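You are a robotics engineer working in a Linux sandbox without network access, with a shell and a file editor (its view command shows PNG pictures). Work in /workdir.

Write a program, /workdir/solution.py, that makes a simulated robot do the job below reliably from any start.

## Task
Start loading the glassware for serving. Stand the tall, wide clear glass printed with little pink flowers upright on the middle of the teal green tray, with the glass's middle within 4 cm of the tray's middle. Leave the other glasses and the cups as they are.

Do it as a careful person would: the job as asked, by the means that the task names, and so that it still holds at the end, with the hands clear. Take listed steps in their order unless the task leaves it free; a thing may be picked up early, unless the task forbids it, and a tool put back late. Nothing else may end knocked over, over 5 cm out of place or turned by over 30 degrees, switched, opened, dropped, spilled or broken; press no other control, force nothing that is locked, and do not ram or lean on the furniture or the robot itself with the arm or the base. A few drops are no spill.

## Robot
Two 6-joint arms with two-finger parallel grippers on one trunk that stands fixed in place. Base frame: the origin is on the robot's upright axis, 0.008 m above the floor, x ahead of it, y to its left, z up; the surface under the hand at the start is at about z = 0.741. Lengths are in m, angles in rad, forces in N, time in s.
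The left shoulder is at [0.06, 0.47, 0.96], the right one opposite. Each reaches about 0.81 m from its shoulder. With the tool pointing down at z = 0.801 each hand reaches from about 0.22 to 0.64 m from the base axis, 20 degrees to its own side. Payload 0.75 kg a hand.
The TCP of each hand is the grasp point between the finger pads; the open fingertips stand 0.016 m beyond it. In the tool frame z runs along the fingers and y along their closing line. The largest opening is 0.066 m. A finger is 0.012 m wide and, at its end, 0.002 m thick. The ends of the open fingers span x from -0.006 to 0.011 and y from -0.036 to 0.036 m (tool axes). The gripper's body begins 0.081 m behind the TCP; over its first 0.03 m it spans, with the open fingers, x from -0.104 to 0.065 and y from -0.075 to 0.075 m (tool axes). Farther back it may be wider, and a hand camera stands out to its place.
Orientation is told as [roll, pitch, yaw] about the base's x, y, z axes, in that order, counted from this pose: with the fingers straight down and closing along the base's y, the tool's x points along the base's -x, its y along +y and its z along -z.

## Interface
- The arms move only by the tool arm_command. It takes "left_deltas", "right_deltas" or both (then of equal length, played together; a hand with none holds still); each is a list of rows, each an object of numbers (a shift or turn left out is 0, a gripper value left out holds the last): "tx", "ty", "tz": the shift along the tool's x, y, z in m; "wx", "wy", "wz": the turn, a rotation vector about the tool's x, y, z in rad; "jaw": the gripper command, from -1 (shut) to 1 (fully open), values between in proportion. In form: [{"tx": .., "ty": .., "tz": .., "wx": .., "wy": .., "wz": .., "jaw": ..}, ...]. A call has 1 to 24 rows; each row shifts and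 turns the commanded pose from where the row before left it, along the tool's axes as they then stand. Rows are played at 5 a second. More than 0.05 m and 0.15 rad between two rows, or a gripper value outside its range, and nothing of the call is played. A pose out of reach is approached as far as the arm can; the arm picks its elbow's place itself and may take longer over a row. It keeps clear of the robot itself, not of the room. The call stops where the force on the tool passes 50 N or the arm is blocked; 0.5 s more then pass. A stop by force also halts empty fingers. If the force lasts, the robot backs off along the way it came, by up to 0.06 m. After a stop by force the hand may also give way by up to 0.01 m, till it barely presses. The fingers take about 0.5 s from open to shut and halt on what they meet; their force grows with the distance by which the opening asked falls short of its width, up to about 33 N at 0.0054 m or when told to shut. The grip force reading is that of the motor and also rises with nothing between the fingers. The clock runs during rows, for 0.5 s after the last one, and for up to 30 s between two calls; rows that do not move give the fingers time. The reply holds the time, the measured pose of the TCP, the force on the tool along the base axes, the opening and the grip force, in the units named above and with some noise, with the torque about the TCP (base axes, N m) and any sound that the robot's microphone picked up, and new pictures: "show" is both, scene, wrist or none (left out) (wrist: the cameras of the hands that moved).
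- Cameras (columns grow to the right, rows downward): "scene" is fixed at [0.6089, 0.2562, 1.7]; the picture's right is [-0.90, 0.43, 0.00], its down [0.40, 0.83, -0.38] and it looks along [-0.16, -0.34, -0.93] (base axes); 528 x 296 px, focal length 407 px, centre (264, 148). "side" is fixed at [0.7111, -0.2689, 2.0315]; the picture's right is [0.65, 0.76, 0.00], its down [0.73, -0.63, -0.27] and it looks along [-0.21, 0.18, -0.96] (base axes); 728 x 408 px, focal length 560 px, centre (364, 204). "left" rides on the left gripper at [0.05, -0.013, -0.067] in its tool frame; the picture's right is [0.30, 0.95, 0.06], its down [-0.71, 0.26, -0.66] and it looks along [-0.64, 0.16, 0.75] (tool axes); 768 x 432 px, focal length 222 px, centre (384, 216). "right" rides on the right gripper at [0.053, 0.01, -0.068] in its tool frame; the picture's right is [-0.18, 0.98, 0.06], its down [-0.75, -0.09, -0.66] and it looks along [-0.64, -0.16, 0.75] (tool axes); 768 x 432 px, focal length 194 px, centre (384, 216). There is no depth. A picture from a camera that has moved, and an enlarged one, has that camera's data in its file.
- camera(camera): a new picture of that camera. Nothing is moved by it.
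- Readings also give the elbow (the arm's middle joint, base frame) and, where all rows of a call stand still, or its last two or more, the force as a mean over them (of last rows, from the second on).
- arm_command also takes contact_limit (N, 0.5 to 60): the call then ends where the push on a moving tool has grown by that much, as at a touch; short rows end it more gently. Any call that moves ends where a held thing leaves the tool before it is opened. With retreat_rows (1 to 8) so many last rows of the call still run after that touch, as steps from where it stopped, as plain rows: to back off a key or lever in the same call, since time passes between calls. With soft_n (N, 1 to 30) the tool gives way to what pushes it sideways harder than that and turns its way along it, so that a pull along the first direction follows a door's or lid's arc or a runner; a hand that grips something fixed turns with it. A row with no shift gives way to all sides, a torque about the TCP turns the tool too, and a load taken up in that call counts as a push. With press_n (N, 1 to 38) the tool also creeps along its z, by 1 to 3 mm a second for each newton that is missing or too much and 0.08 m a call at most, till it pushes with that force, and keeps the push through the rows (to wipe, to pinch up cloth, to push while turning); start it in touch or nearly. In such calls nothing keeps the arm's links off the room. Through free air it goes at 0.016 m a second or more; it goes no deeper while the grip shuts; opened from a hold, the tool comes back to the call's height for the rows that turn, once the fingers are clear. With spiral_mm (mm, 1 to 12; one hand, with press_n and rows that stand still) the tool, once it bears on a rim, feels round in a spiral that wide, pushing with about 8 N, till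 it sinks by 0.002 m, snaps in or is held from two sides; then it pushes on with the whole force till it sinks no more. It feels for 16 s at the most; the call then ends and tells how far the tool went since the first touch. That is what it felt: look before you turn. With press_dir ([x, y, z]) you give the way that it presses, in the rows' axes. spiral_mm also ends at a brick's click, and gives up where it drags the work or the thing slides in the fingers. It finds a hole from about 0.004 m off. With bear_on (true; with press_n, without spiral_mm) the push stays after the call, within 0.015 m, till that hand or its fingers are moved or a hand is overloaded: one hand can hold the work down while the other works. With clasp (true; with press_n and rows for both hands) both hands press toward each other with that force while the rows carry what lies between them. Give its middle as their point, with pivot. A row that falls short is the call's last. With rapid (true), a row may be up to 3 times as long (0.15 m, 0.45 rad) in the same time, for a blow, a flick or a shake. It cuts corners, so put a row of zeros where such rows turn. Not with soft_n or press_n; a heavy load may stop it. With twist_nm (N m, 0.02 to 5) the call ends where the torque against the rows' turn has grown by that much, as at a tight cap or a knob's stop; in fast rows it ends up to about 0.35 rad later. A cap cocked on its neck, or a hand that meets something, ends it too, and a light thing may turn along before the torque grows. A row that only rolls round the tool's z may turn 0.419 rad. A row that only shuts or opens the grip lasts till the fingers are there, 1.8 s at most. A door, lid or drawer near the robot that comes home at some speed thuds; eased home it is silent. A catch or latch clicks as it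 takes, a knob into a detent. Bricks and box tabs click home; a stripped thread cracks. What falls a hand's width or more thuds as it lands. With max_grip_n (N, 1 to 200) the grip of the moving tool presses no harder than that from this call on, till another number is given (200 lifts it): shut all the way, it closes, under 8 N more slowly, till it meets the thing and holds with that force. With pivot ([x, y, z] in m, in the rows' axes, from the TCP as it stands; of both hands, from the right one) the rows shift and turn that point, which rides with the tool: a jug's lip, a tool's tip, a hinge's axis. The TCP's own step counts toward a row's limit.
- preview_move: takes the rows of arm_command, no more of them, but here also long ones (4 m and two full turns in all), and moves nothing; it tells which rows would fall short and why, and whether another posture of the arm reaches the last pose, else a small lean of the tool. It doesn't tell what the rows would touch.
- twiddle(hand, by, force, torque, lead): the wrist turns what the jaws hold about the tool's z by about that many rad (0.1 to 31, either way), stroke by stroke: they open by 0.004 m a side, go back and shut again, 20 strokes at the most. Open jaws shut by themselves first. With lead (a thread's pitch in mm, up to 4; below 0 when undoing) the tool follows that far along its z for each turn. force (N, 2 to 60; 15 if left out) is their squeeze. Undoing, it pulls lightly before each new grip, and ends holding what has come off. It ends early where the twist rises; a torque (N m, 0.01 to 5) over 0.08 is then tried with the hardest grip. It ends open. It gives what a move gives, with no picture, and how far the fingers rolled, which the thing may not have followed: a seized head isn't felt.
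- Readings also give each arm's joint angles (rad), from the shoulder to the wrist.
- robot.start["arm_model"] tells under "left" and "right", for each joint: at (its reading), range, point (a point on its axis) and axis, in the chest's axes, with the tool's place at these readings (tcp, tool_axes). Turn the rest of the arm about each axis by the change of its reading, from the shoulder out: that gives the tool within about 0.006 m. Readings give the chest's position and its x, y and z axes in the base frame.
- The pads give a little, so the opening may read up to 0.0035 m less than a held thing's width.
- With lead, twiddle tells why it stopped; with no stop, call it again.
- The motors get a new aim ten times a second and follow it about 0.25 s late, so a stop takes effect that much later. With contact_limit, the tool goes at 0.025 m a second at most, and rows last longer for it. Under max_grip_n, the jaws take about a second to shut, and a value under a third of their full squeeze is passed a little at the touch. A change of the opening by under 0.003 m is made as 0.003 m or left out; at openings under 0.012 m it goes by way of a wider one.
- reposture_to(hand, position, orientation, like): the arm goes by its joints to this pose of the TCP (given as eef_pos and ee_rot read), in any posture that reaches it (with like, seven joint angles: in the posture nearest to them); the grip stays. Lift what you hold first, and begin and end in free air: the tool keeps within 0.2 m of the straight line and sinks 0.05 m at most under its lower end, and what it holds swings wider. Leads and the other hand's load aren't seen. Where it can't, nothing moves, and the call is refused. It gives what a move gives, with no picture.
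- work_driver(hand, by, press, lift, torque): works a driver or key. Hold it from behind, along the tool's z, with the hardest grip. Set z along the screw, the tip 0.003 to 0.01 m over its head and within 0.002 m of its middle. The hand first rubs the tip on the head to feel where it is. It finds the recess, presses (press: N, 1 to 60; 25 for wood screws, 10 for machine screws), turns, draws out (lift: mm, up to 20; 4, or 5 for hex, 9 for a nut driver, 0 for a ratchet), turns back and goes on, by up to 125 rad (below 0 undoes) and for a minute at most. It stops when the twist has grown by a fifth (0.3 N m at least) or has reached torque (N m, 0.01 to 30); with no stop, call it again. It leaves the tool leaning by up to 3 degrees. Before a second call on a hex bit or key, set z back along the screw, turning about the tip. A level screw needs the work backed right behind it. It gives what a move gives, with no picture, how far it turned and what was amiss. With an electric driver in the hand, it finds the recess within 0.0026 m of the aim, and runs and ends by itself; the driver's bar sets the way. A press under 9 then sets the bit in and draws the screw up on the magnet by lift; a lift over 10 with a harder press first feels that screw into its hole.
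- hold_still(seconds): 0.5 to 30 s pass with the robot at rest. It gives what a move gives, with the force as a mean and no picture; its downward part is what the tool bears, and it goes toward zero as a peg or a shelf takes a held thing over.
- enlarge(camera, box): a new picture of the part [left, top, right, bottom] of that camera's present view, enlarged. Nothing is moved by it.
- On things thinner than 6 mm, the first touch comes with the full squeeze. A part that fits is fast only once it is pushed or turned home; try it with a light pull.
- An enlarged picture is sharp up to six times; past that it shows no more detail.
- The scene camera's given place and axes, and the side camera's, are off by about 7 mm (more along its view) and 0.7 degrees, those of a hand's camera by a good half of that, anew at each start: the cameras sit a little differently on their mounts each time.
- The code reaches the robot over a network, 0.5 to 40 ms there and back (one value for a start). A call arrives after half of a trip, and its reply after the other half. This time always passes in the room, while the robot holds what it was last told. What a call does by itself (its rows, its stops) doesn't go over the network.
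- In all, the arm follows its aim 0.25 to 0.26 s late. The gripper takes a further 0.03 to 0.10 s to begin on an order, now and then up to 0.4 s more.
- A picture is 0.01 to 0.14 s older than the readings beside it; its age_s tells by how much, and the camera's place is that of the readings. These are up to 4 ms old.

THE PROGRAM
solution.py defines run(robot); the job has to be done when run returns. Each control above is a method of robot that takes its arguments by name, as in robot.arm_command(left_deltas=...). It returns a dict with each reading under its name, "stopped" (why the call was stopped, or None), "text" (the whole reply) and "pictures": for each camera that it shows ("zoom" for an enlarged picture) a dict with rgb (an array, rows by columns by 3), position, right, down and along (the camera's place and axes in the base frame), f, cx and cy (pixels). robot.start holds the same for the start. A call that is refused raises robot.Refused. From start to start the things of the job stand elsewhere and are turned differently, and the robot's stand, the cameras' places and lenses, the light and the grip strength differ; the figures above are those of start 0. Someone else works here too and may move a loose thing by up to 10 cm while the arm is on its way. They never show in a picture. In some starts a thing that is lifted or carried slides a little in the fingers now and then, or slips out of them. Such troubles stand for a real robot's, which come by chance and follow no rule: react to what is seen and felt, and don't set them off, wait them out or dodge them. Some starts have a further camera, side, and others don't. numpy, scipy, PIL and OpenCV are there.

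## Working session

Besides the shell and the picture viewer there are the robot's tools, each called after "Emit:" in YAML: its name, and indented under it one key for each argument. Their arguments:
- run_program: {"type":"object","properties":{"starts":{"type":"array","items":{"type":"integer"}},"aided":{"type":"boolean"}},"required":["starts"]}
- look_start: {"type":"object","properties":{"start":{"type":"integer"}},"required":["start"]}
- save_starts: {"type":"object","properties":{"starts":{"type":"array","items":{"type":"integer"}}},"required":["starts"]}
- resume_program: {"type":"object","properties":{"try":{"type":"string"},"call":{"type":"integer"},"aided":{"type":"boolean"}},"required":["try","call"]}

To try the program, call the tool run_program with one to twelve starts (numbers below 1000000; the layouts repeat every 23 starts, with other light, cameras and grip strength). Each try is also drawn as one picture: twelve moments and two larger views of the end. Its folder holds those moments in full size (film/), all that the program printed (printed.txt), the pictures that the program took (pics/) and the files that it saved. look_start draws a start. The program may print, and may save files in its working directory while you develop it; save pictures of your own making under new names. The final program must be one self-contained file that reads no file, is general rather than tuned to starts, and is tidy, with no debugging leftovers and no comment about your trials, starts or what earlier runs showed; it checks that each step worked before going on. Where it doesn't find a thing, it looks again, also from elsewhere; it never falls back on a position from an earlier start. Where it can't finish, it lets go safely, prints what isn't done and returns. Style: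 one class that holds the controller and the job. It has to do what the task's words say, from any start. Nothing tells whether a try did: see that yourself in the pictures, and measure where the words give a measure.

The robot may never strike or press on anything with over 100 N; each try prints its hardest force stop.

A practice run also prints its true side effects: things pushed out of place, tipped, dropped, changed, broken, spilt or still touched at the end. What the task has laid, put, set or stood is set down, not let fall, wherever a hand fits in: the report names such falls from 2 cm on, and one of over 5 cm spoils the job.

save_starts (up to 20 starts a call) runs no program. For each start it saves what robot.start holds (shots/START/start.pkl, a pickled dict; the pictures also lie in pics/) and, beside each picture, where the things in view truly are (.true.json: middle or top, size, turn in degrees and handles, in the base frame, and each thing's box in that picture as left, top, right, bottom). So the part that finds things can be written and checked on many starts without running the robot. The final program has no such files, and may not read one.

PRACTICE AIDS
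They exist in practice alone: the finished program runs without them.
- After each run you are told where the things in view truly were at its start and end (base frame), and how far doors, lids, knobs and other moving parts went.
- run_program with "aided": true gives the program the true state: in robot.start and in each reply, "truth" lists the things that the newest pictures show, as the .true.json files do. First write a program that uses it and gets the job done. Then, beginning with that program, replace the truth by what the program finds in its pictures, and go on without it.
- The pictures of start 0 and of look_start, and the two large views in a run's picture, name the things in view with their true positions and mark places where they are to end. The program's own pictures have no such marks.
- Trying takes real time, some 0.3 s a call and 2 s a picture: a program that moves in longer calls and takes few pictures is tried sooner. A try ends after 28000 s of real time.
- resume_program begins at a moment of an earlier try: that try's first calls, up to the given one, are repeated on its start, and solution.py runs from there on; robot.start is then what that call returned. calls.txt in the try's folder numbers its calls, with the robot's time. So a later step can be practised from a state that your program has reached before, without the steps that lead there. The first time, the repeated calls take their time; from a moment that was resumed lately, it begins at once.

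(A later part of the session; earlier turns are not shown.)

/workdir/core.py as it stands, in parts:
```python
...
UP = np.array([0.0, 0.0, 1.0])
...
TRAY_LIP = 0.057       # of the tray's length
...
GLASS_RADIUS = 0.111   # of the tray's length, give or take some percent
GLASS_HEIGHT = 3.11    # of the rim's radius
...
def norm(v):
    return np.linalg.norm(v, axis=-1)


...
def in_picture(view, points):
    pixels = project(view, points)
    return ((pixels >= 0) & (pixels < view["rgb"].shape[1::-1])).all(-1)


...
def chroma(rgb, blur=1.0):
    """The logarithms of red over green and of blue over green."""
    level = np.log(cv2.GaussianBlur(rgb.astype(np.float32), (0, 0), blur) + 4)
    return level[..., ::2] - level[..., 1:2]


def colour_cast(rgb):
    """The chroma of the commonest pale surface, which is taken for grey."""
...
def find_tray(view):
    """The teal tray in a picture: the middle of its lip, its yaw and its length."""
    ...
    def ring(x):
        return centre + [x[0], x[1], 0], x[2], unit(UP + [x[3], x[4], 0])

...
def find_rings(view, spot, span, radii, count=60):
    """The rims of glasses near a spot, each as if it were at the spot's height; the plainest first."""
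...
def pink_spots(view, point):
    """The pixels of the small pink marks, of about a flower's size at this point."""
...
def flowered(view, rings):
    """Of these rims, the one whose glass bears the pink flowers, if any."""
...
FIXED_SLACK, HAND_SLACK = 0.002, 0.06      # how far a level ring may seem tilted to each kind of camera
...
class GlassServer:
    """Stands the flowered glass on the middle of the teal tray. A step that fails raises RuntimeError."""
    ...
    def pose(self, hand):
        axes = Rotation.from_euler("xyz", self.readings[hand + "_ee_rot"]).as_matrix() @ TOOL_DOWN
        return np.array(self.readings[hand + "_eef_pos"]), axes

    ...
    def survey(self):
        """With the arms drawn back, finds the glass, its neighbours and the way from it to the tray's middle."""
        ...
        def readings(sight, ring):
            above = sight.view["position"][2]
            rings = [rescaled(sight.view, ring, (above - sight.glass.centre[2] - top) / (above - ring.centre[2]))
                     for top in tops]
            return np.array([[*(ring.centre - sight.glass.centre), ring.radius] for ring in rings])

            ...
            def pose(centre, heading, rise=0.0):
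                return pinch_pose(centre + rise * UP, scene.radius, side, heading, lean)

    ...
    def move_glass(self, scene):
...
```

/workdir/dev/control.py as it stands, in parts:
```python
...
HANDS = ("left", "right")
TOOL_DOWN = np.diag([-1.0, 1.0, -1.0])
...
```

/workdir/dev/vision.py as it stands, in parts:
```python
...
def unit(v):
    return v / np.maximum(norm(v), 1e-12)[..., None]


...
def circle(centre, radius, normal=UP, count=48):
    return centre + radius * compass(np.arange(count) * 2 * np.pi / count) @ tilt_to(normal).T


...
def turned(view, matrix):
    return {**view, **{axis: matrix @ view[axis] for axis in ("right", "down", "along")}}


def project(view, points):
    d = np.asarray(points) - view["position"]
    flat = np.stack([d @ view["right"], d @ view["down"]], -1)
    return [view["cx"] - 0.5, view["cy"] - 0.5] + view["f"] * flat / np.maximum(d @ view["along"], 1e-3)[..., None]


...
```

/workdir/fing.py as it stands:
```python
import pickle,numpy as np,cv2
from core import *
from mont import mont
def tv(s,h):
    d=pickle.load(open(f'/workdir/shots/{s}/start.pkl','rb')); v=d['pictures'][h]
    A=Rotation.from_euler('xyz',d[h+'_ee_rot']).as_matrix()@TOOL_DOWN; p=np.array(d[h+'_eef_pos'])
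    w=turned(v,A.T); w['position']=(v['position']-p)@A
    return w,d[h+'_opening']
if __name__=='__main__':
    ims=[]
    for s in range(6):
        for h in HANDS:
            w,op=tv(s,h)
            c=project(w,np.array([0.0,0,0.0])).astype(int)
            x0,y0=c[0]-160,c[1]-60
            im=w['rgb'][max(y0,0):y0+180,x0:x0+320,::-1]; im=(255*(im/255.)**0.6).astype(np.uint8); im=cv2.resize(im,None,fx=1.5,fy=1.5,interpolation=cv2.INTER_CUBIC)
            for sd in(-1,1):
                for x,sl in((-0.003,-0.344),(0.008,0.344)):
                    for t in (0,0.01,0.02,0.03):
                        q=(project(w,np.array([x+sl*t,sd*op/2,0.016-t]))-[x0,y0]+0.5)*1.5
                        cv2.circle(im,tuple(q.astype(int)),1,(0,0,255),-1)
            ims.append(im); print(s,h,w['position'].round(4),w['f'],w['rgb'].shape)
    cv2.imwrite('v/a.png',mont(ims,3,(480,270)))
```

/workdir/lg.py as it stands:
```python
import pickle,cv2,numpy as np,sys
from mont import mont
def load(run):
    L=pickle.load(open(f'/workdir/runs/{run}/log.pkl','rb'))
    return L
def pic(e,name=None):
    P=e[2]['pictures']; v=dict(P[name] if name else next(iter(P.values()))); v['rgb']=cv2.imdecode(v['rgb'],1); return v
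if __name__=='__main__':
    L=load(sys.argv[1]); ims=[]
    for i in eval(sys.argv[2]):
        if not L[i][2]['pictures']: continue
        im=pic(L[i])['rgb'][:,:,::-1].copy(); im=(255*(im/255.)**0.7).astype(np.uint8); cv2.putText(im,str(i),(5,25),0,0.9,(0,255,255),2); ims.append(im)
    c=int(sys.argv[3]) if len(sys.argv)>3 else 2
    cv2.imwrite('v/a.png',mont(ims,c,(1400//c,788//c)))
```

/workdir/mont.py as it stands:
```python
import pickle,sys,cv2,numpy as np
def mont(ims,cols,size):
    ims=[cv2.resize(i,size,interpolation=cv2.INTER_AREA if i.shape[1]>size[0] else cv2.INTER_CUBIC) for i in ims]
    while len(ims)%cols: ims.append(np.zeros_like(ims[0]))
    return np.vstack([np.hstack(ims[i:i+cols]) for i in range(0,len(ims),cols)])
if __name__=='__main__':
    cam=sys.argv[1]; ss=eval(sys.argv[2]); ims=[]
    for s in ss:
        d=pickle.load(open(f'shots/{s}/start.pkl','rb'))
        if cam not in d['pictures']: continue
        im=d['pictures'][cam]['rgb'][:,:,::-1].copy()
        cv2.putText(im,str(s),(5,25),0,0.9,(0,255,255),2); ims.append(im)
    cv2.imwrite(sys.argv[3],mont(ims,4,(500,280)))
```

View /workdir/v/a.png

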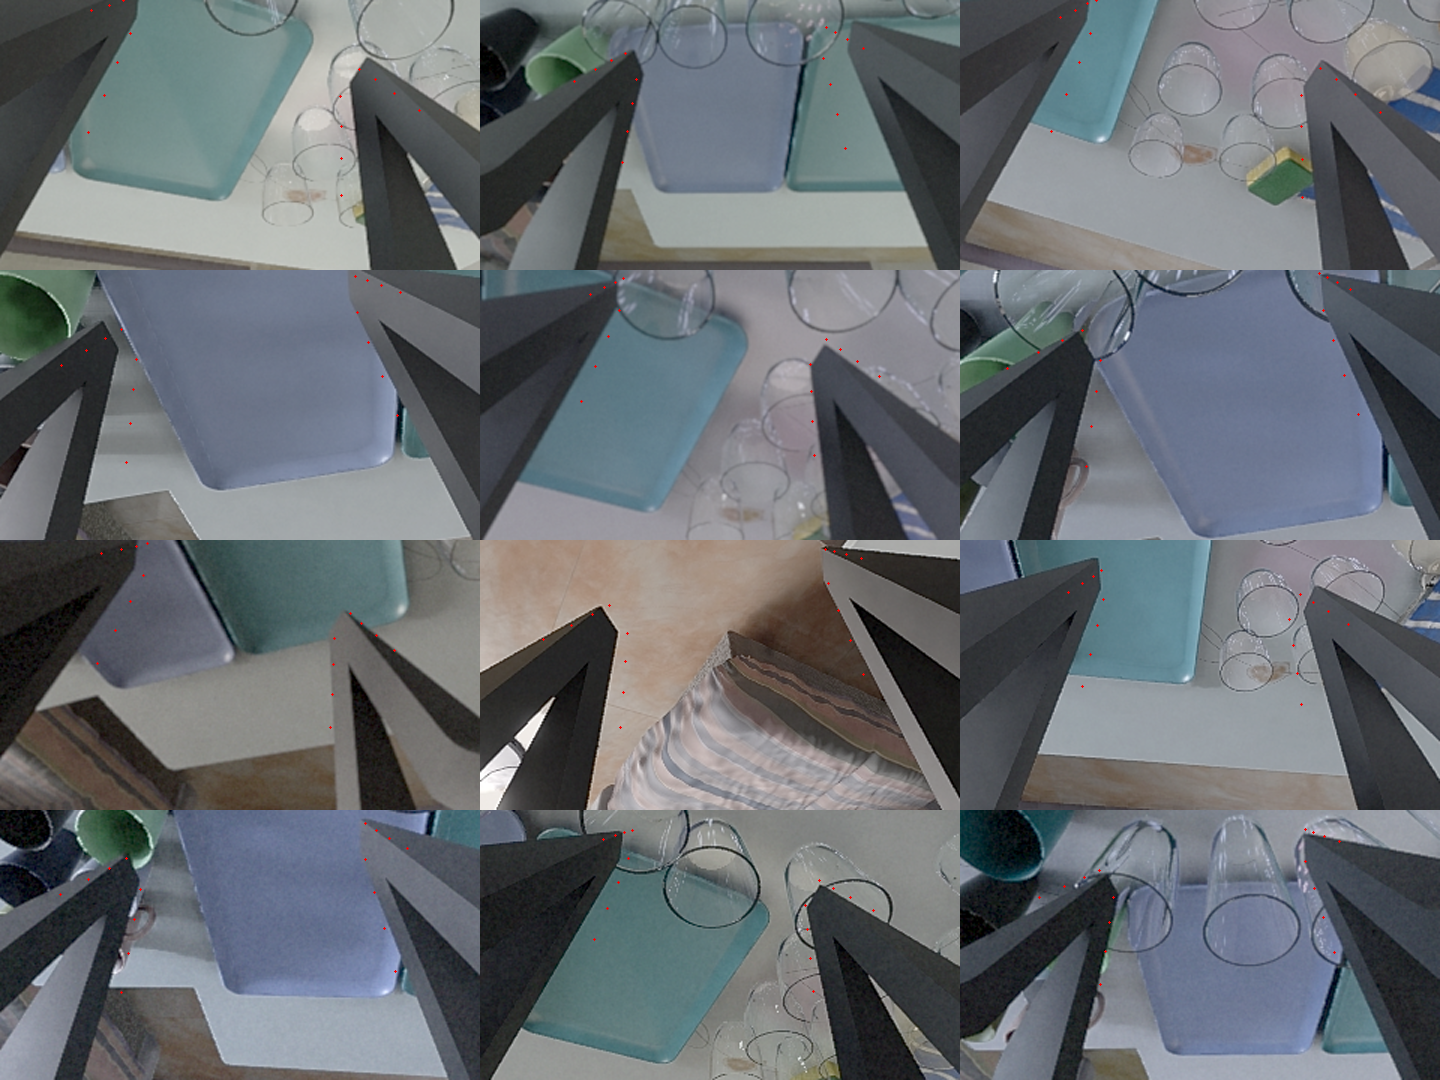

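```bash
cd /workdir && cat > fing2.py <<'E'
from fing import *
from scipy.optimize import minimize
np.set_printoptions(precision=1,suppress=True,linewidth=200)
def edges(G,op):
    x0,x1,s0,sx,sy,y1=G
    a=np.array([x0,0,0.016]); b=np.array([x1,0,0.016]); c=b+[0,y1,0]
    E=[np.linspace(a+0.035*np.array([-s0,0,-1]),a,13),np.linspace(a,b,5),np.linspace(c,c+0.025*np.array([sx,sy,-1]),13)]
    P=np.array([[(e[i]+[0,op/2,0])*[1,s,1],(e[i+1]+[0,op/2,0])*[1,s,1]] for s in(-1,1) for e in E for i in range(len(e)-1)])
    return P
def grad(w,sig):
    g=np.log(w['rgb'].astype(np.float32).mean(2)+10)
    return np.dstack([ndimage.gaussian_filter(g,sig,order=o) for o in((0,1),(1,0))])*sig
def score(w,Gd,P,offs):
    px=project(w,P-offs[:,None,None]); mid=px.mean(2); n=unit(px[:,:,1]-px[:,:,0])[...,::-1]*[-1,1]
    g=np.stack([ndimage.map_coordinates(Gd[...,k],[mid[...,1],mid[...,0]],order=1) for k in(0,1)],-1)
    return np.tanh(np.abs((g*n).sum(-1))/0.15).mean(1)
def grid(r,n): return np.array(list(product(np.linspace(-r,r,n),repeat=3)))
def fit(w,Gs,P):
    o=np.zeros(3)
    for Gd,r,n in((Gs[0],0.014,15),(Gs[1],0.003,9),(Gs[1],0.001,7)):
        offs=o+grid(r,n); s=score(w,Gd,P,offs); o=offs[s.argmax()]
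    return o,s.max()
V=[tv(s,h) for s in range(30) for h in HANDS]; GS=[(grad(w,2.5),grad(w,1.2)) for w,_ in V]
G=np.array([-0.003,0.008,0.344,0.344,0.3,0.001]); sc=np.array([.001,.001,.03,.03,.03,.001])
for it in range(5):
    R=[fit(w,g,edges(G,op)) for (w,op),g in zip(V,GS)]; O=np.array([r[0] for r in R]); S=np.array([r[1] for r in R])
    print(it,(G*1e3),'mean',O.mean(0)*1e3,'sd',O.std(0)*1e3,'L',O[::2].mean(0)*1e3,'R',O[1::2].mean(0)*1e3,'score %.3f min %.2f'%(S.mean(),S.min()))
    k=0 if it<2 else 1
    f=lambda x:-np.mean([score(w,g[k],edges(G+x[:6]*sc,op),(o+x[6:]*1e-3)[None])[0] for (w,op),g,o in zip(V,GS,O)])
    G=G+minimize(f,np.zeros(9),method='Powell',options=dict(maxfev=500)).x[:6]*sc
print(np.c_[O*1e3,S*100][np.argsort(S)[:8]],np.argsort(S)[:8]); print(np.abs(O).max(0)*1e3)
ims=[]
for i in np.argsort(S)[:12]:
    w,op=V[i]; c=project(w,np.zeros(3)).astype(int); x0,y0=c[0]-160,max(c[1]-70,0)
    im=w['rgb'][y0:y0+180,x0:x0+320,::-1]; im=(255*(im/255.)**0.6).astype(np.uint8); im=cv2.resize(im,None,fx=1.5,fy=1.5,interpolation=cv2.INTER_CUBIC)
    for q in (project(w,edges(G,op).mean(1)-O[i])-[x0,y0]+0.5)*1.5: cv2.circle(im,tuple(q.astype(int)),1,(0,0,255),-1)
    ims.append(im)
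cv2.imwrite('v/a.png',mont(ims,3,(480,270)))
E
time python3 fing2.py
```

```text
0 [ -3.   8. 344. 344. 300.   1.] mean [-2.7 -0.3  7.5] sd [3.5 3.4 5.8] L [-3.5  1.4  9.3] R [-2.  -2.   5.7] score 0.556 min 0.44
1 [ -4.4   7.  152.9 265.  234.9   2.6] mean [-3.  -0.1  3.7] sd [3.6 2.9 5.3] L [-3.6  1.1  4.9] R [-2.4 -1.3  2.4] score 0.817 min 0.63
2 [ -4.2   6.1 136.4 286.2 202.6   2.2] mean [-3.2 -0.2  1.7] sd [3.7 2.8 5.4] L [-3.8  0.8  3.2] R [-2.6 -1.2  0.2] score 0.838 min 0.65
3 [ -3.8   6.  153.4 284.7 229.6   1.9] mean [-3.3 -0.2  1.7] sd [3.7 2.8 5.5] L [-3.9  0.8  3.1] R [-2.7 -1.3  0.3] score 0.842 min 0.66
4 [ -3.8   6.  154.1 284.1 233.1   1.9] mean [-3.3 -0.2  1.7] sd [3.7 2.8 5.5] L [-3.9  0.8  3.1] R [-2.7 -1.3  0.3] score 0.842 min 0.66
[[ -1.7  -1.7   8.9  66.5]
 [ -3.6   0.    5.1  67.5]
 [ -6.    0.8  14.   68.2]
 [  2.3  -6.4   2.4  68.5]
 [ -6.   -4.    2.3  68.8]
 [-11.6   1.3  14.9  69.3]
 [-12.    4.   15.3  69.8]
 [ -2.3   0.   -1.3  71.7]] [49 29  6 25 55 20 34  9]
[12.   9.7 15.3]
real	1m8.355s
user	1m6.438s
sys	0m2.088s
```

View /workdir/v/a.png

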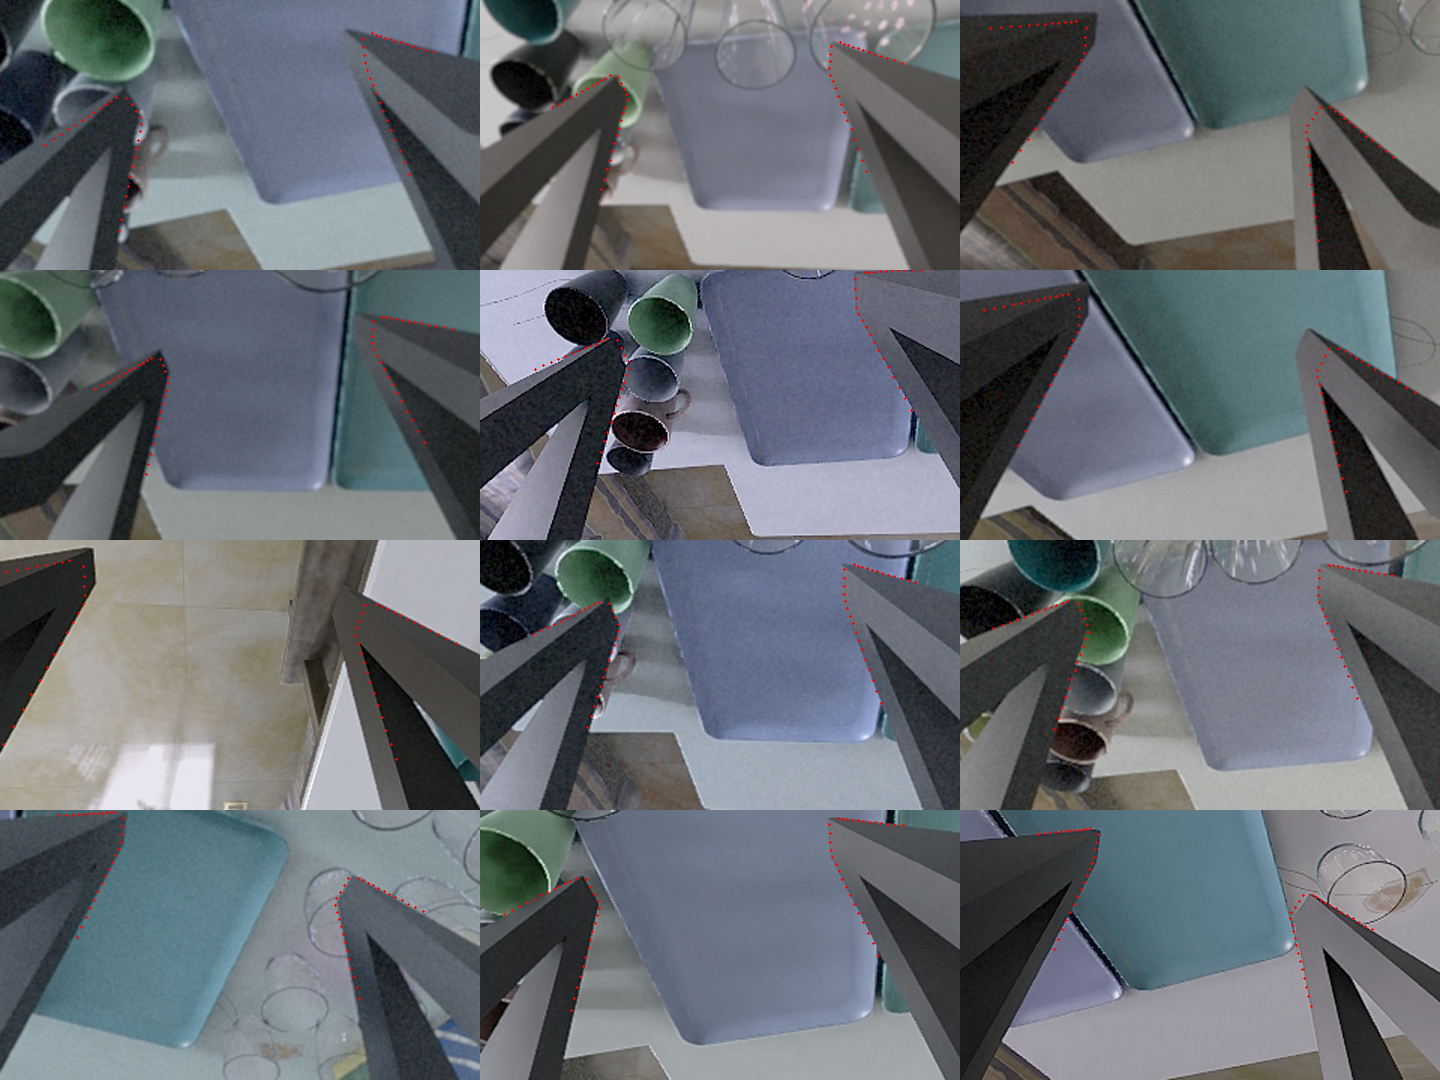

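```bash
cd /workdir && sed -i 's/for Gd,r,n in((Gs\[0\],0.014,15),(Gs\[1\],0.003,9),(Gs\[1\],0.001,7)):/for Gd,r,n in((Gs[1],0.011,23),(Gs[1],0.0015,11)):/; s/s=score(w,Gd,P,offs); o=/s=score(w,Gd,P,offs)-300*norm(offs)**2; o=/; s/^G=np.array(.*); sc/G=np.array([-0.0018,0.008,0.154,0.284,0.233,0.0019]); sc/; s/range(5):/range(3):/; s/k=0 if it<2 else 1/k=1/; s/range(30) for/range(60) for/' fing2.py && time python3 fing2.py
```

```text
0 [ -1.8   8.  154.  284.  233.    1.9] mean [-0.7 -0.1  0.7] sd [3.4 3.  3.9] L [-1.4  0.8  1. ] R [-0.  -1.   0.4] score 0.833 min 0.63
1 [ -1.8   8.  157.9 280.6 236.6   1.9] mean [-0.7 -0.1  0.7] sd [3.4 3.  3.9] L [-1.4  0.9  1. ] R [-0.  -1.   0.3] score 0.833 min 0.63
2 [ -1.7   8.  158.1 280.4 237.8   1.9] mean [-0.7 -0.1  0.7] sd [3.4 3.  3.9] L [-1.4  0.9  1. ] R [-0.  -1.   0.4] score 0.833 min 0.63
[[ 2.   2.3 -0.9 63. ]
 [ 2.   1.7 -3.  64.7]
 [-6.  -3.7  2.3 65.4]
 [ 6.  -3.7 -5.  65.7]
 [-1.3  0.   4.6 66.8]
 [-1.3  1.   4.6 67.1]
 [ 3.  -1.3  0.  67.2]
 [ 1.7  0.7  2.9 67.5]] [ 79  91 112  25  29 101  61  49]
[ 9.3  9.7 11.6]
real	1m57.182s
user	1m52.545s
sys	0m4.730s
```

View /workdir/v/a.png

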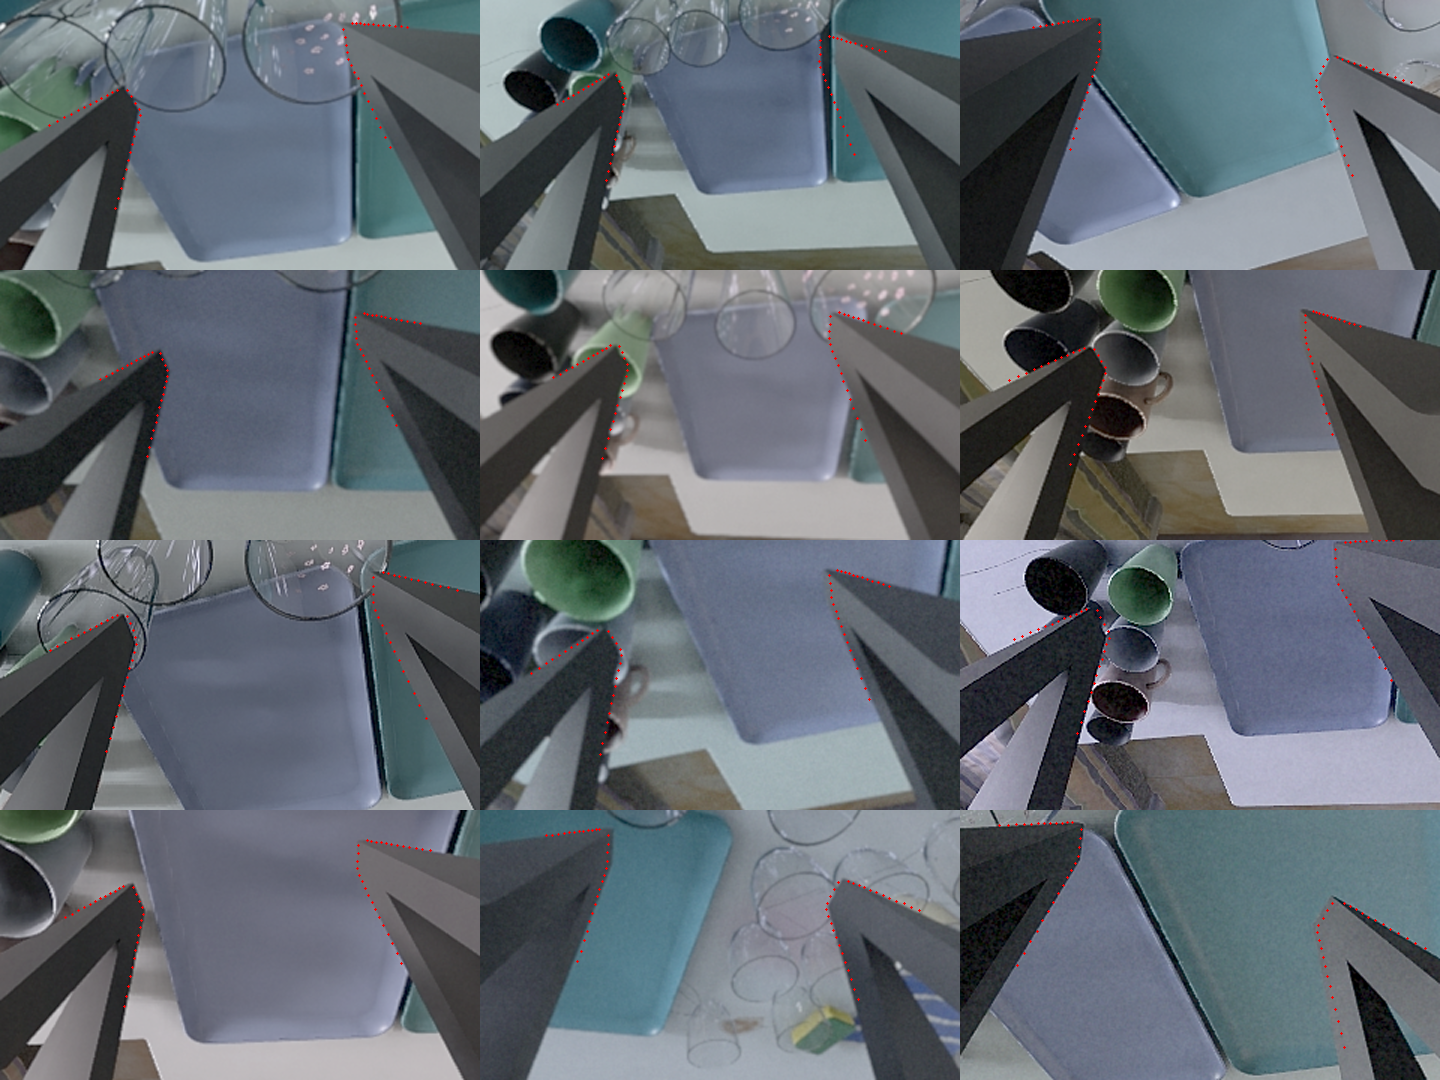

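```bash
cd /workdir && sed -n '1,/^V=/p' fing2.py | sed '$d' > fing3.py && cat >> fing3.py <<'E'
import lg,re
G=np.array([-0.0013,0.0085,0.158,0.28,0.238,0.0019])
def tview(L,i,h='left'):
    j=i
    while h+'_eef_pos' not in L[j][2]: j-=1
    d=L[j][2]; v=lg.pic(L[i],h)
    A=Rotation.from_euler('xyz',d[h+'_ee_rot']).as_matrix()@TOOL_DOWN; p=np.array(d[h+'_eef_pos'])
    w=turned(v,A.T); w['position']=(v['position']-p)@A
    return w,d[h+'_opening']
for s in (1,4,5,6,7,8,9,10,12,17,18):
    L=lg.load(f'009_start{s}'); N=open(f'runs/009_start{s}/notes.txt').read().split('\n')
    app=[l for l in N if ' app ' in l][0]; ia=int(app[1:app.index(']')]); r=float(re.search(r' d (\S+)',app)[1])
    while L[ia][0]!='camera': ia-=1
    pin=[l for l in N if re.search(r'op 0.00',l)][0]; c=np.array(re.search(r' c \[(.*?)\]',pin)[1].split(),float); ip=int(pin[1:pin.index(']')])
    res=[]
    for i in(0,ia,ip-2):
        w,op=tview(L,i); res.append(fit(w,(None,grad(w,1.2)),edges(G,op)))
    print(s,*[np.r_[o*1e3,100*sc] for o,sc in res],'wall raw %.1f'%(c[1]-np.sign(c[1])*r*1e3),'corr %.1f'%(c[1]+res[0][0][1]*1e3-np.sign(c[1])*r*1e3),c+res[0][0]*1e3,re.search(r'op (\S+)',pin)[1],pin[-7:])
E
python3 fing3.py
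```

```text
1 [-2.   2.   0.3 87.5] [-2.7  1.7  1.4 72.6] [-1.1  1.7 -1.5 76.8] wall raw 2.7 corr 4.7 [-2.  43.  -3.7] 0.0024  tilt 1
4 [-6.  -0.3  5.3 91.7] [-6.7 -0.3  5.4 63. ] [-6.3  0.   5.9 68.6] wall raw 1.2 corr 0.9 [  0.  -37.3   1.3] 0.0034  tilt 1
5 [-0.3  2.   4.9 96. ] [-0.7  1.7  4.7 78.9] [-1.3  2.   6.2 74. ] wall raw 6.7 corr 8.7 [-2.3 54.   6.9] 0.0035  tilt 2
6 [-2.7 -6.3  2.7 81.5] [-2.3 -6.7  0.9 60.9] [-2.7 -6.3  2.4 50.8] wall raw -1.4 corr -7.7 [ 0.3 36.7 -9.3] 0.0037  tilt 1
7 [ 4.3  3.  -3.6 91. ] [ 4.9  2.7 -4.5 72.9] [ 4.3  2.7 -3.9 73.7] wall raw -3.9 corr -0.9 [ -2.7  43.  -18.6] 0.0042  tilt 1
8 [-2.3  3.   2.7 89.4] [-2.3  2.7  2.9 80. ] [-2.3  3.   2.3 79.7] wall raw -5.5 corr -2.5 [ -3.3  39.  -11.3] 0.003  tilt 4
9 [-1.7  1.  -0.6 94.5] [-3.   1.   0.7 75.1] [-2.   1.  -0.3 73.4] wall raw -2.3 corr -1.3 [-2.7 41.  -4.6] 0.0038  tilt 2
10 [-5.3  3.3  0.9 79.6] [-5.7  3.3  2.  73.5] [-6.6  3.6  2.5 75.1] wall raw -6.5 corr -3.2 [ -0.3 -42.7   3.9] 0.0032  tilt 1
12 [-1.7 -0.7  0.7 87.8] [-4.3  1.   6.6 69.7] [-1.7 -1.  -1.3 66.1] wall raw -1.8 corr -2.5 [-0.7 41.3 -7.3] 0.0049  tilt 1
17 [-6.3  6.3  2.6 85.3] [-7.6  6.3  5.2 67.6] [-7.7  6.   6.4 68. ] wall raw -6.7 corr -0.4 [ 1.7 42.3 -5.4] 0.0032  tilt 2
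18 [ 0.   2.   6.3 81.3] [-2.3  3.3  9.9 66.7] [-0.3  2.   6.  66.5] wall raw -3.8 corr -1.8 [ 1.  42.   4.3] 0.0044  tilt 1
```

```bash
cd /workdir && cat > replay.py <<'E'
"""Replays a logged run through core.GlassServer as long as the calls agree."""
import lg,numpy as np,core
class Stop(BaseException): pass
class Robot:
    class Refused(Exception): pass
    def __init__(s,run,drop=()):
        s.L=lg.load(run); s.i=0; s.start=s.rep(0)
        for k in drop: s.start['pictures'].pop(k,None)
    def rep(s,i):
        r=dict(s.L[i][2]); r['pictures']={k:lg.pic(s.L[i],k) for k in r['pictures']}; return r
    def __getattr__(s,n):
        def f(**kw):
            s.i+=1
            if s.i>=len(s.L) or s.L[s.i][0]!=n: raise Stop(s.i,n)
            return s.rep(s.i)
        return f
E
cat > rp1.py <<'E'
import replay,core,cv2,numpy as np,sys,pickle
from core import *
from mont import mont
out=[]
for s in (1,2,4,5,6,7,8,9,10,12,17,18):
    rb=replay.Robot(f'009_start{s}'); J=GlassServer(rb); f=J.rim_in_hand
    def g(hand,e):
        r=f(hand,e); v=lg_pic(rb); p,A=J.pose(hand)
        out.append(dict(s=s,i=rb.i,view=v,pose=(p,A),exp=e,res=r,op=J.readings[hand+'_opening'],truth=[t for t in rb.L[rb.i][2].get('truth',[]) if t['name']=='floral glass']))
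        return r
    lg_pic=lambda rb: replay.lg.pic(rb.L[rb.i])
    J.rim_in_hand=g
    try: J.move_glass(J.survey())
    except (replay.Stop,RuntimeError) as e: print(s,e)
pickle.dump(out,open('v/rims.pkl','wb'))
E
time python3 rp1.py; cat > rp2.py <<'E'
import pickle,cv2,numpy as np
from core import *
from mont import mont
D=pickle.load(open('v/rims.pkl','rb')); ims=[]
for s,i in((5,26),(5,28),(6,26),(6,28),(10,17),(10,19),(1,23),(1,25)):
    d=[d for d in D if(d['s'],d['i'])==(s,i)][0]; v=d['view']; p,A=d['pose']; r=d['res']
    px=project(v,circle(p+A@r.centre,r.radius,A@r.normal,60)); c=((px.min(0)+px.max(0))/2).astype(int); x0,y0=c[0]-175,c[1]-85
    im=v['rgb'][y0:y0+170,x0:x0+350,::-1]; im=(255*(im/255.)**0.6).astype(np.uint8); im=cv2.resize(im,None,fx=2,fy=2,interpolation=cv2.INTER_CUBIC)
    for q in(px-[x0,y0]+0.5)*2: cv2.circle(im,tuple(q.astype(int)),1,(0,0,255),-1)
    cv2.putText(im,f'{s}/{i}',(5,25),0,0.8,(0,255,255),2); ims.append(im)
cv2.imwrite('v/a.png',mont(ims,2,(700,340)))
E
python3 rp2.py
```

```text
1 the left arm was stopped: stopped in row 12 (left hand): the held thing left the tool; the commanded pose is now the measured one
8 nothing bears the glass
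real	2m39.611s
user	2m39.293s
sys	0m0.540s
```

View /workdir/v/a.png

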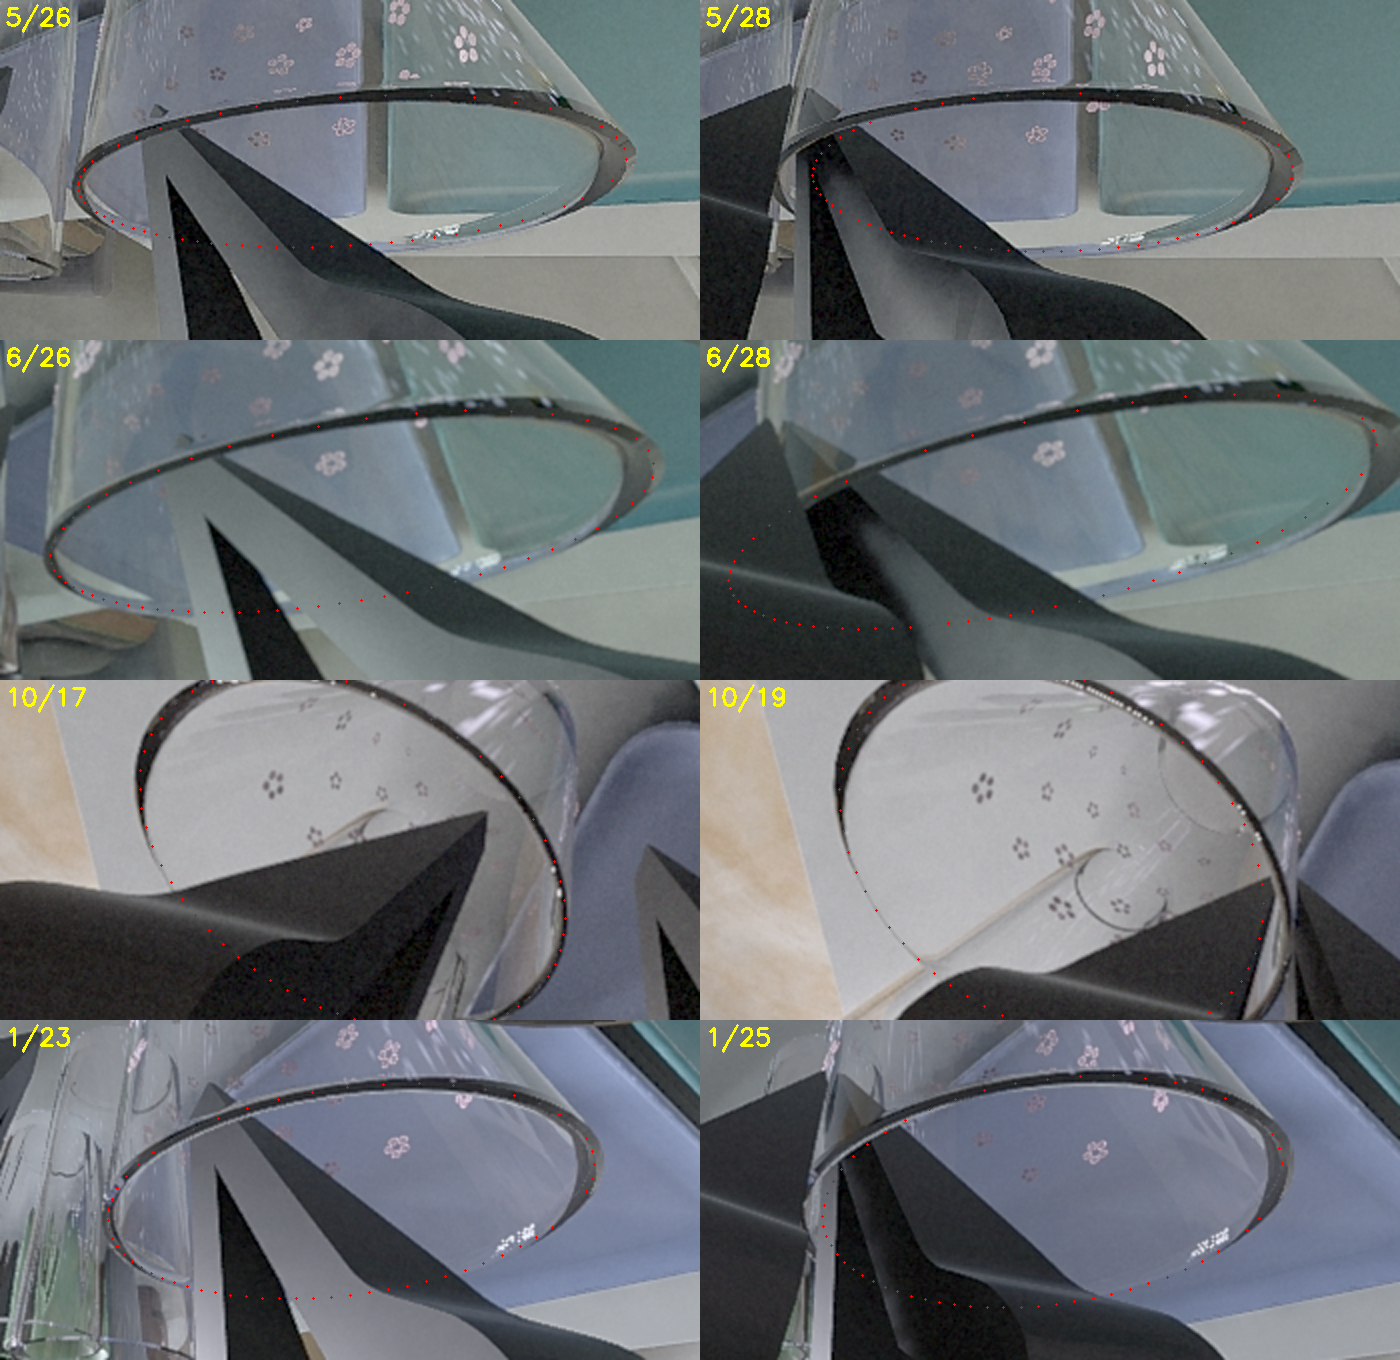

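```bash
cd /workdir && cat > zf.py <<'E'
"""Fixed-camera zooms that hold the true floral glass: what the detector makes of them."""
import lg,cv2,numpy as np,sys,glob,os,pickle
from core import *
from mont import mont
def zooms(run):
    L=lg.load(run); g=None; out=[]
    for i,(n,kw,r) in enumerate(L):
        for t in r.get('truth') or []:
            if t['name']=='floral glass': g=t
        if n=='camera':
            v=lg.pic(L[i]); v.update(name=kw['camera'],cast=colour_cast(v['rgb']),slack=HAND_SLACK if kw['camera'] in HANDS else FIXED_SLACK); done=False
        if n=='enlarge' and not done and g and not g['tilt'] and v['name'] not in HANDS:
            z=lg.pic(L[i]); l,t,rr,b=kw['box']; part=v['rgb'][t:b,l:rr]
            ch=chroma(cv2.resize(z['rgb'],part.shape[1::-1],interpolation=cv2.INTER_AREA))-chroma(part); br=part[...,1]>=np.median(part[...,1])
            z={**v,**{k:z[k] for k in('rgb','f','cx','cy')},'cast':v['cast']+np.median(ch[br],0)}
            c=np.array(g['centre']); p=project(z,c)/z['rgb'].shape[1::-1]
            if (np.abs(p-0.5)<0.25).all(): out.append((run,i,z,c+[0,0,g['size'][2]/2],g['size'][1]/2)); done=True
    return out
if __name__=='__main__':
    Z=sum((zooms(os.path.basename(d)) for n in sys.argv[1:] for d in sorted(glob.glob(f'runs/{n}_*'))),[]); ims=[]
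    for run,i,z,c,r in Z:
        rings=find_rings(z,c,0.11,(0.62*r,1.18*r),25); g=flowered(z,rings); sp=pink_spots(z,c-0.06*UP)
        ok=g and norm(g.centre-c)<0.035
        if not ok:
            print(run,i,z['name'],z['rgb'].shape[1],'spots',len(sp),[(int(norm(q.centre-c)*1e3),round(q.radius/r,2),round(q.cover,2),q.flowers) for q in rings[:4]])
            im=z['rgb'][:,:,::-1].copy()
            for s in sp: cv2.circle(im,tuple(s.astype(int)),9,(0,255,255),1)
            cv2.putText(im,f'{run[9:]}/{i}',(5,25),0,0.8,(0,255,255),2); ims.append(im)
    print(len(ims),'of',len(Z))
    if ims: cv2.imwrite('v/a.png',mont(ims[:15],3,(480,270)))
E
python3 zf.py 008 009; python3 -c "
import lg; L=lg.load('009_start2'); print([ (n,list(r)) for n,k,r in L[3:5]])"
```

```text
008_start3 6 side 728 spots 0 [(79, np.float64(0.72), 1.0, 0), (12, np.float64(0.99), 1.0, 0), (123, np.float64(0.83), 0.63, 0), (141, np.float64(0.83), 0.63, 0)]
008_start3 45 side 728 spots 0 [(12, np.float64(0.99), 1.0, 0)]
009_start18 40 side 728 spots 0 [(5, np.float64(0.99), 1.0, 0), (38, np.float64(0.67), 0.5, 0)]
009_start18 60 side 728 spots 0 [(5, np.float64(0.99), 1.0, 0), (38, np.float64(0.67), 0.48, 0)]
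009_start2 7 side 728 spots 1 [(89, np.float64(0.73), 1.0, 0), (2, np.float64(1.0), 1.0, 1), (57, np.float64(0.98), 0.42, 0), (55, np.float64(0.68), 0.4, 0)]
009_start2 55 side 728 spots 1 [(77, np.float64(0.78), 1.0, 0), (1, np.float64(1.0), 0.97, 0)]
009_start4 7 side 728 spots 2 [(11, np.float64(0.99), 1.0, 1), (83, np.float64(0.72), 1.0, 0), (91, np.float64(0.76), 0.92, 0), (80, np.float64(0.81), 0.37, 0)]
009_start5 48 side 728 spots 5 [(6, np.float64(1.0), 1.0, 4), (42, np.float64(0.65), 0.58, 1)]
009_start7 5 side 528 spots 9 [(83, np.float64(0.91), 0.62, 3), (93, np.float64(1.17), 0.42, 9), (110, np.float64(0.69), 0.38, 0), (82, np.float64(0.62), 0.38, 1)]
9 of 27
[('arm_command', ['stopped', 'text', 'time', 'left_eef_pos', 'left_ee_rot', 'left_ft_force', 'left_ft_torque', 'left_opening', 'left_gripper_force', 'left_joint angles', 'left_elbow', 'right_eef_pos', 'right_ee_rot', 'right_ft_force', 'right_ft_torque', 'right_opening', 'right_gripper_force', 'right_joint angles', 'right_elbow', "right joints allow a turn about the tool's z of", 'chest position', 'chest axes', 'truth', 'pictures']), ('arm_command', ['stopped', 'text', 'time', 'left_eef_pos', 'left_ee_rot', 'left_ft_force', 'left_ft_torque', 'left_opening', 'left_gripper_force', 'left_joint angles', 'left_elbow', 'right_eef_pos', 'right_ee_rot', 'right_ft_force', 'right_ft_torque', 'right_opening', 'right_gripper_force', 'right_joint angles', 'right_elbow', "right joints allow a turn about the tool's z of", 'chest position', 'chest axes', 'truth', 'pictures'])]
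```

View /workdir/v/a.png

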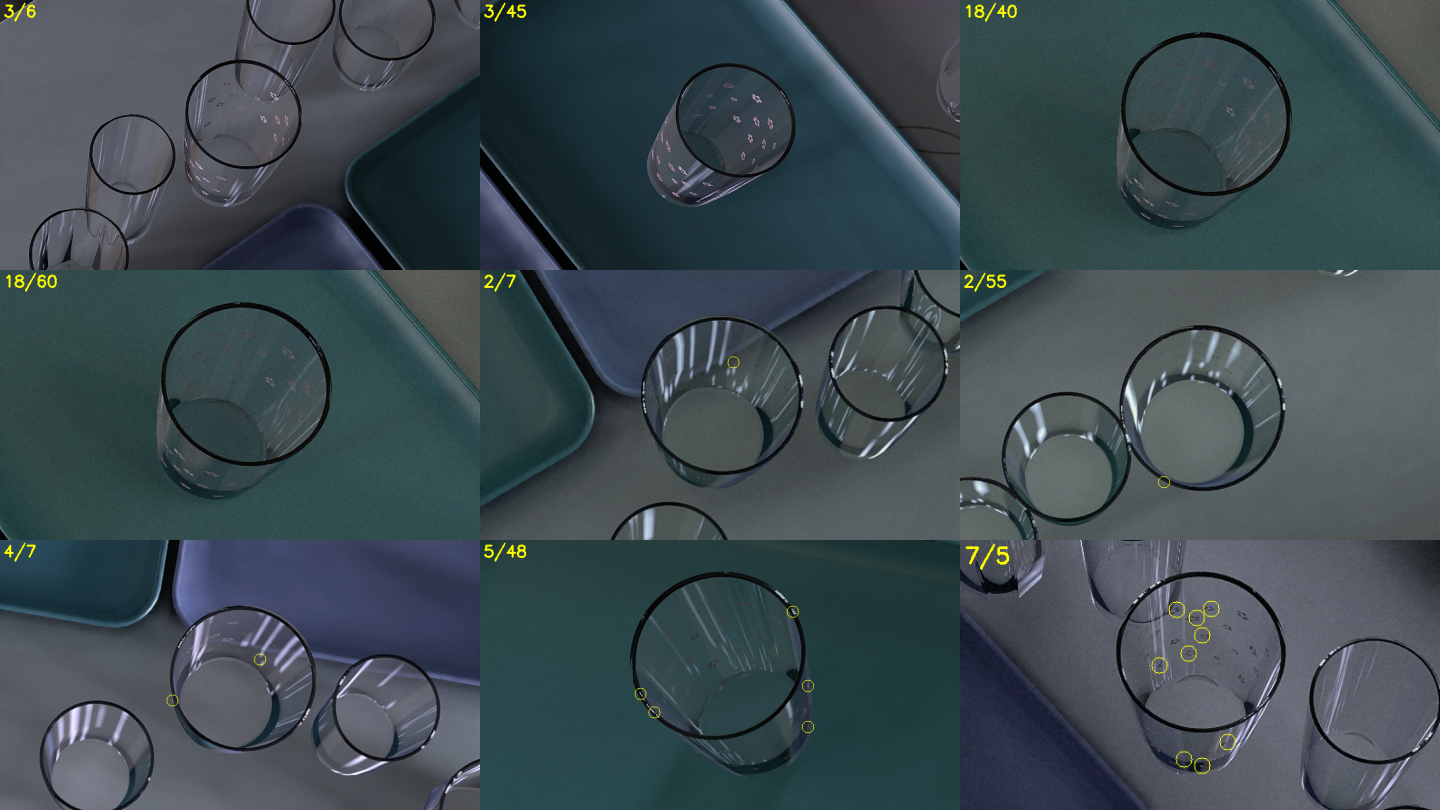

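```bash
cd /workdir && cat > rf.py <<'E'
"""Fixed-camera pictures: is the true rim among the rings, and at which rank."""
import lg,cv2,numpy as np,sys,glob,os,pickle
from core import *
from mont import mont
from multiprocessing import Pool
def one(run):
    L=lg.load(run); g=None; out=[]; seen=set(); trays=[]
    for i,(n,kw,r) in enumerate(L):
        for t in r.get('truth') or []:
            if t['name']=='floral glass': g=t
        if n=='camera' and kw['camera'] not in HANDS and g and not g['tilt'] and (kw['camera'],tuple(g['centre'])) not in seen:
            seen.add((kw['camera'],tuple(g['centre'])))
            v=lg.pic(L[i]); v.update(name=kw['camera'],cast=colour_cast(v['rgb']),slack=FIXED_SLACK); tray=find_tray(v)
            c=np.array(g['centre'])+[0,0,g['size'][2]/2]; inside=in_picture(v,circle(c,g['size'][1]/2)).mean()
            if not tray: out.append((f'{run} {i} no tray',v['rgb'])); continue
            radius, table = GLASS_RADIUS * tray.length, tray.centre[2] - TRAY_LIP * tray.length; spread=0.13
            rings=find_rings(v,np.array([*tray.centre[:2], table + GLASS_HEIGHT * radius]),0.55,((0.75 - spread) * radius, (1.05 + spread) * radius))
            wide=[q for q in rings if q.radius>(1-spread)*radius]; wide.sort(key=lambda ring: 0.4 * abs(ring.radius / radius - 1.02) / spread - 0.6 * ring.cover)
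            k=[j for j,q in enumerate(wide) if norm(q.centre-c)<0.04]
            im=v['rgb'][:,:,::-1].copy()
            for q in rings: cv2.polylines(im,[project(v,circle(q.centre,q.radius*1.15)).astype(np.int32)],True,(0,255,0),1)
            cv2.circle(im,tuple(project(v,c).astype(int)),2,(0,0,255),-1); cv2.putText(im,f'{run[9:]}/{i}',(5,25),0,0.8,(0,255,255),2)
            out.append((f"{run} {i} {v['name']} in {inside:.2f} rank {k} cast {v['cast'].round(2)} "+' '.join('%.2f/%.2f'%(q.radius/radius,q.cover) for q in wide[:4]),None if k[:1]==[0] else im))
    return out
if __name__=='__main__':
    R=sum(Pool(4).map(one,[os.path.basename(d) for n in sys.argv[1:] for d in sorted(glob.glob(f'runs/{n}_*'))]),[])
    bad=[(t,im) for t,im in R if im is not None]
    for t,im in R:
        if im is not None or 'start3 ' in t or 'start18' in t: print(t)
    print(len(bad),'of',len(R))
    if bad: cv2.imwrite('v/a.png',mont([im for t,im in bad[:15]],3,(480,270)))
E
nproc; python3 rf.py 008 009
```

```text
2
008_start3 3 scene in 1.00 rank [0] cast [-0.04  0.1 ] 0.96/0.87 0.96/0.62 0.96/0.62 0.92/0.53
008_start3 4 side in 1.00 rank [0] cast [ 0.13 -0.07] 0.95/0.98 0.93/0.68 0.89/0.37
008_start3 42 scene in 1.00 rank [0] cast [-0.04  0.1 ] 0.95/0.97 0.96/0.62 0.96/0.57 0.92/0.52
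008_start3 43 side in 1.00 rank [0] cast [ 0.13 -0.07] 0.95/0.85 0.88/0.38
009_start1 6 side in 1.00 rank [1] cast [-0.1   0.01] 1.00/0.73 0.96/0.93 0.98/0.62
009_start18 3 scene in 1.00 rank [0] cast [-0.04 -0.04] 1.00/1.00 1.09/0.82 1.02/0.45
009_start18 4 side in 1.00 rank [0] cast [-0.01 -0.07] 1.00/1.00 0.99/0.73 0.88/1.00 0.87/1.00
009_start18 38 scene in 1.00 rank [0] cast [-0.04 -0.04] 1.00/1.00 1.01/0.53 1.09/0.83
009_start18 39 side in 1.00 rank [0] cast [-0.01 -0.07] 1.00/1.00 0.99/0.75 0.88/1.00 0.87/1.00
009_start7 41 side in 1.00 rank [1] cast [-0.07  0.09] 0.97/0.85 0.99/0.73 1.02/0.55 1.01/0.58
2 of 52
```

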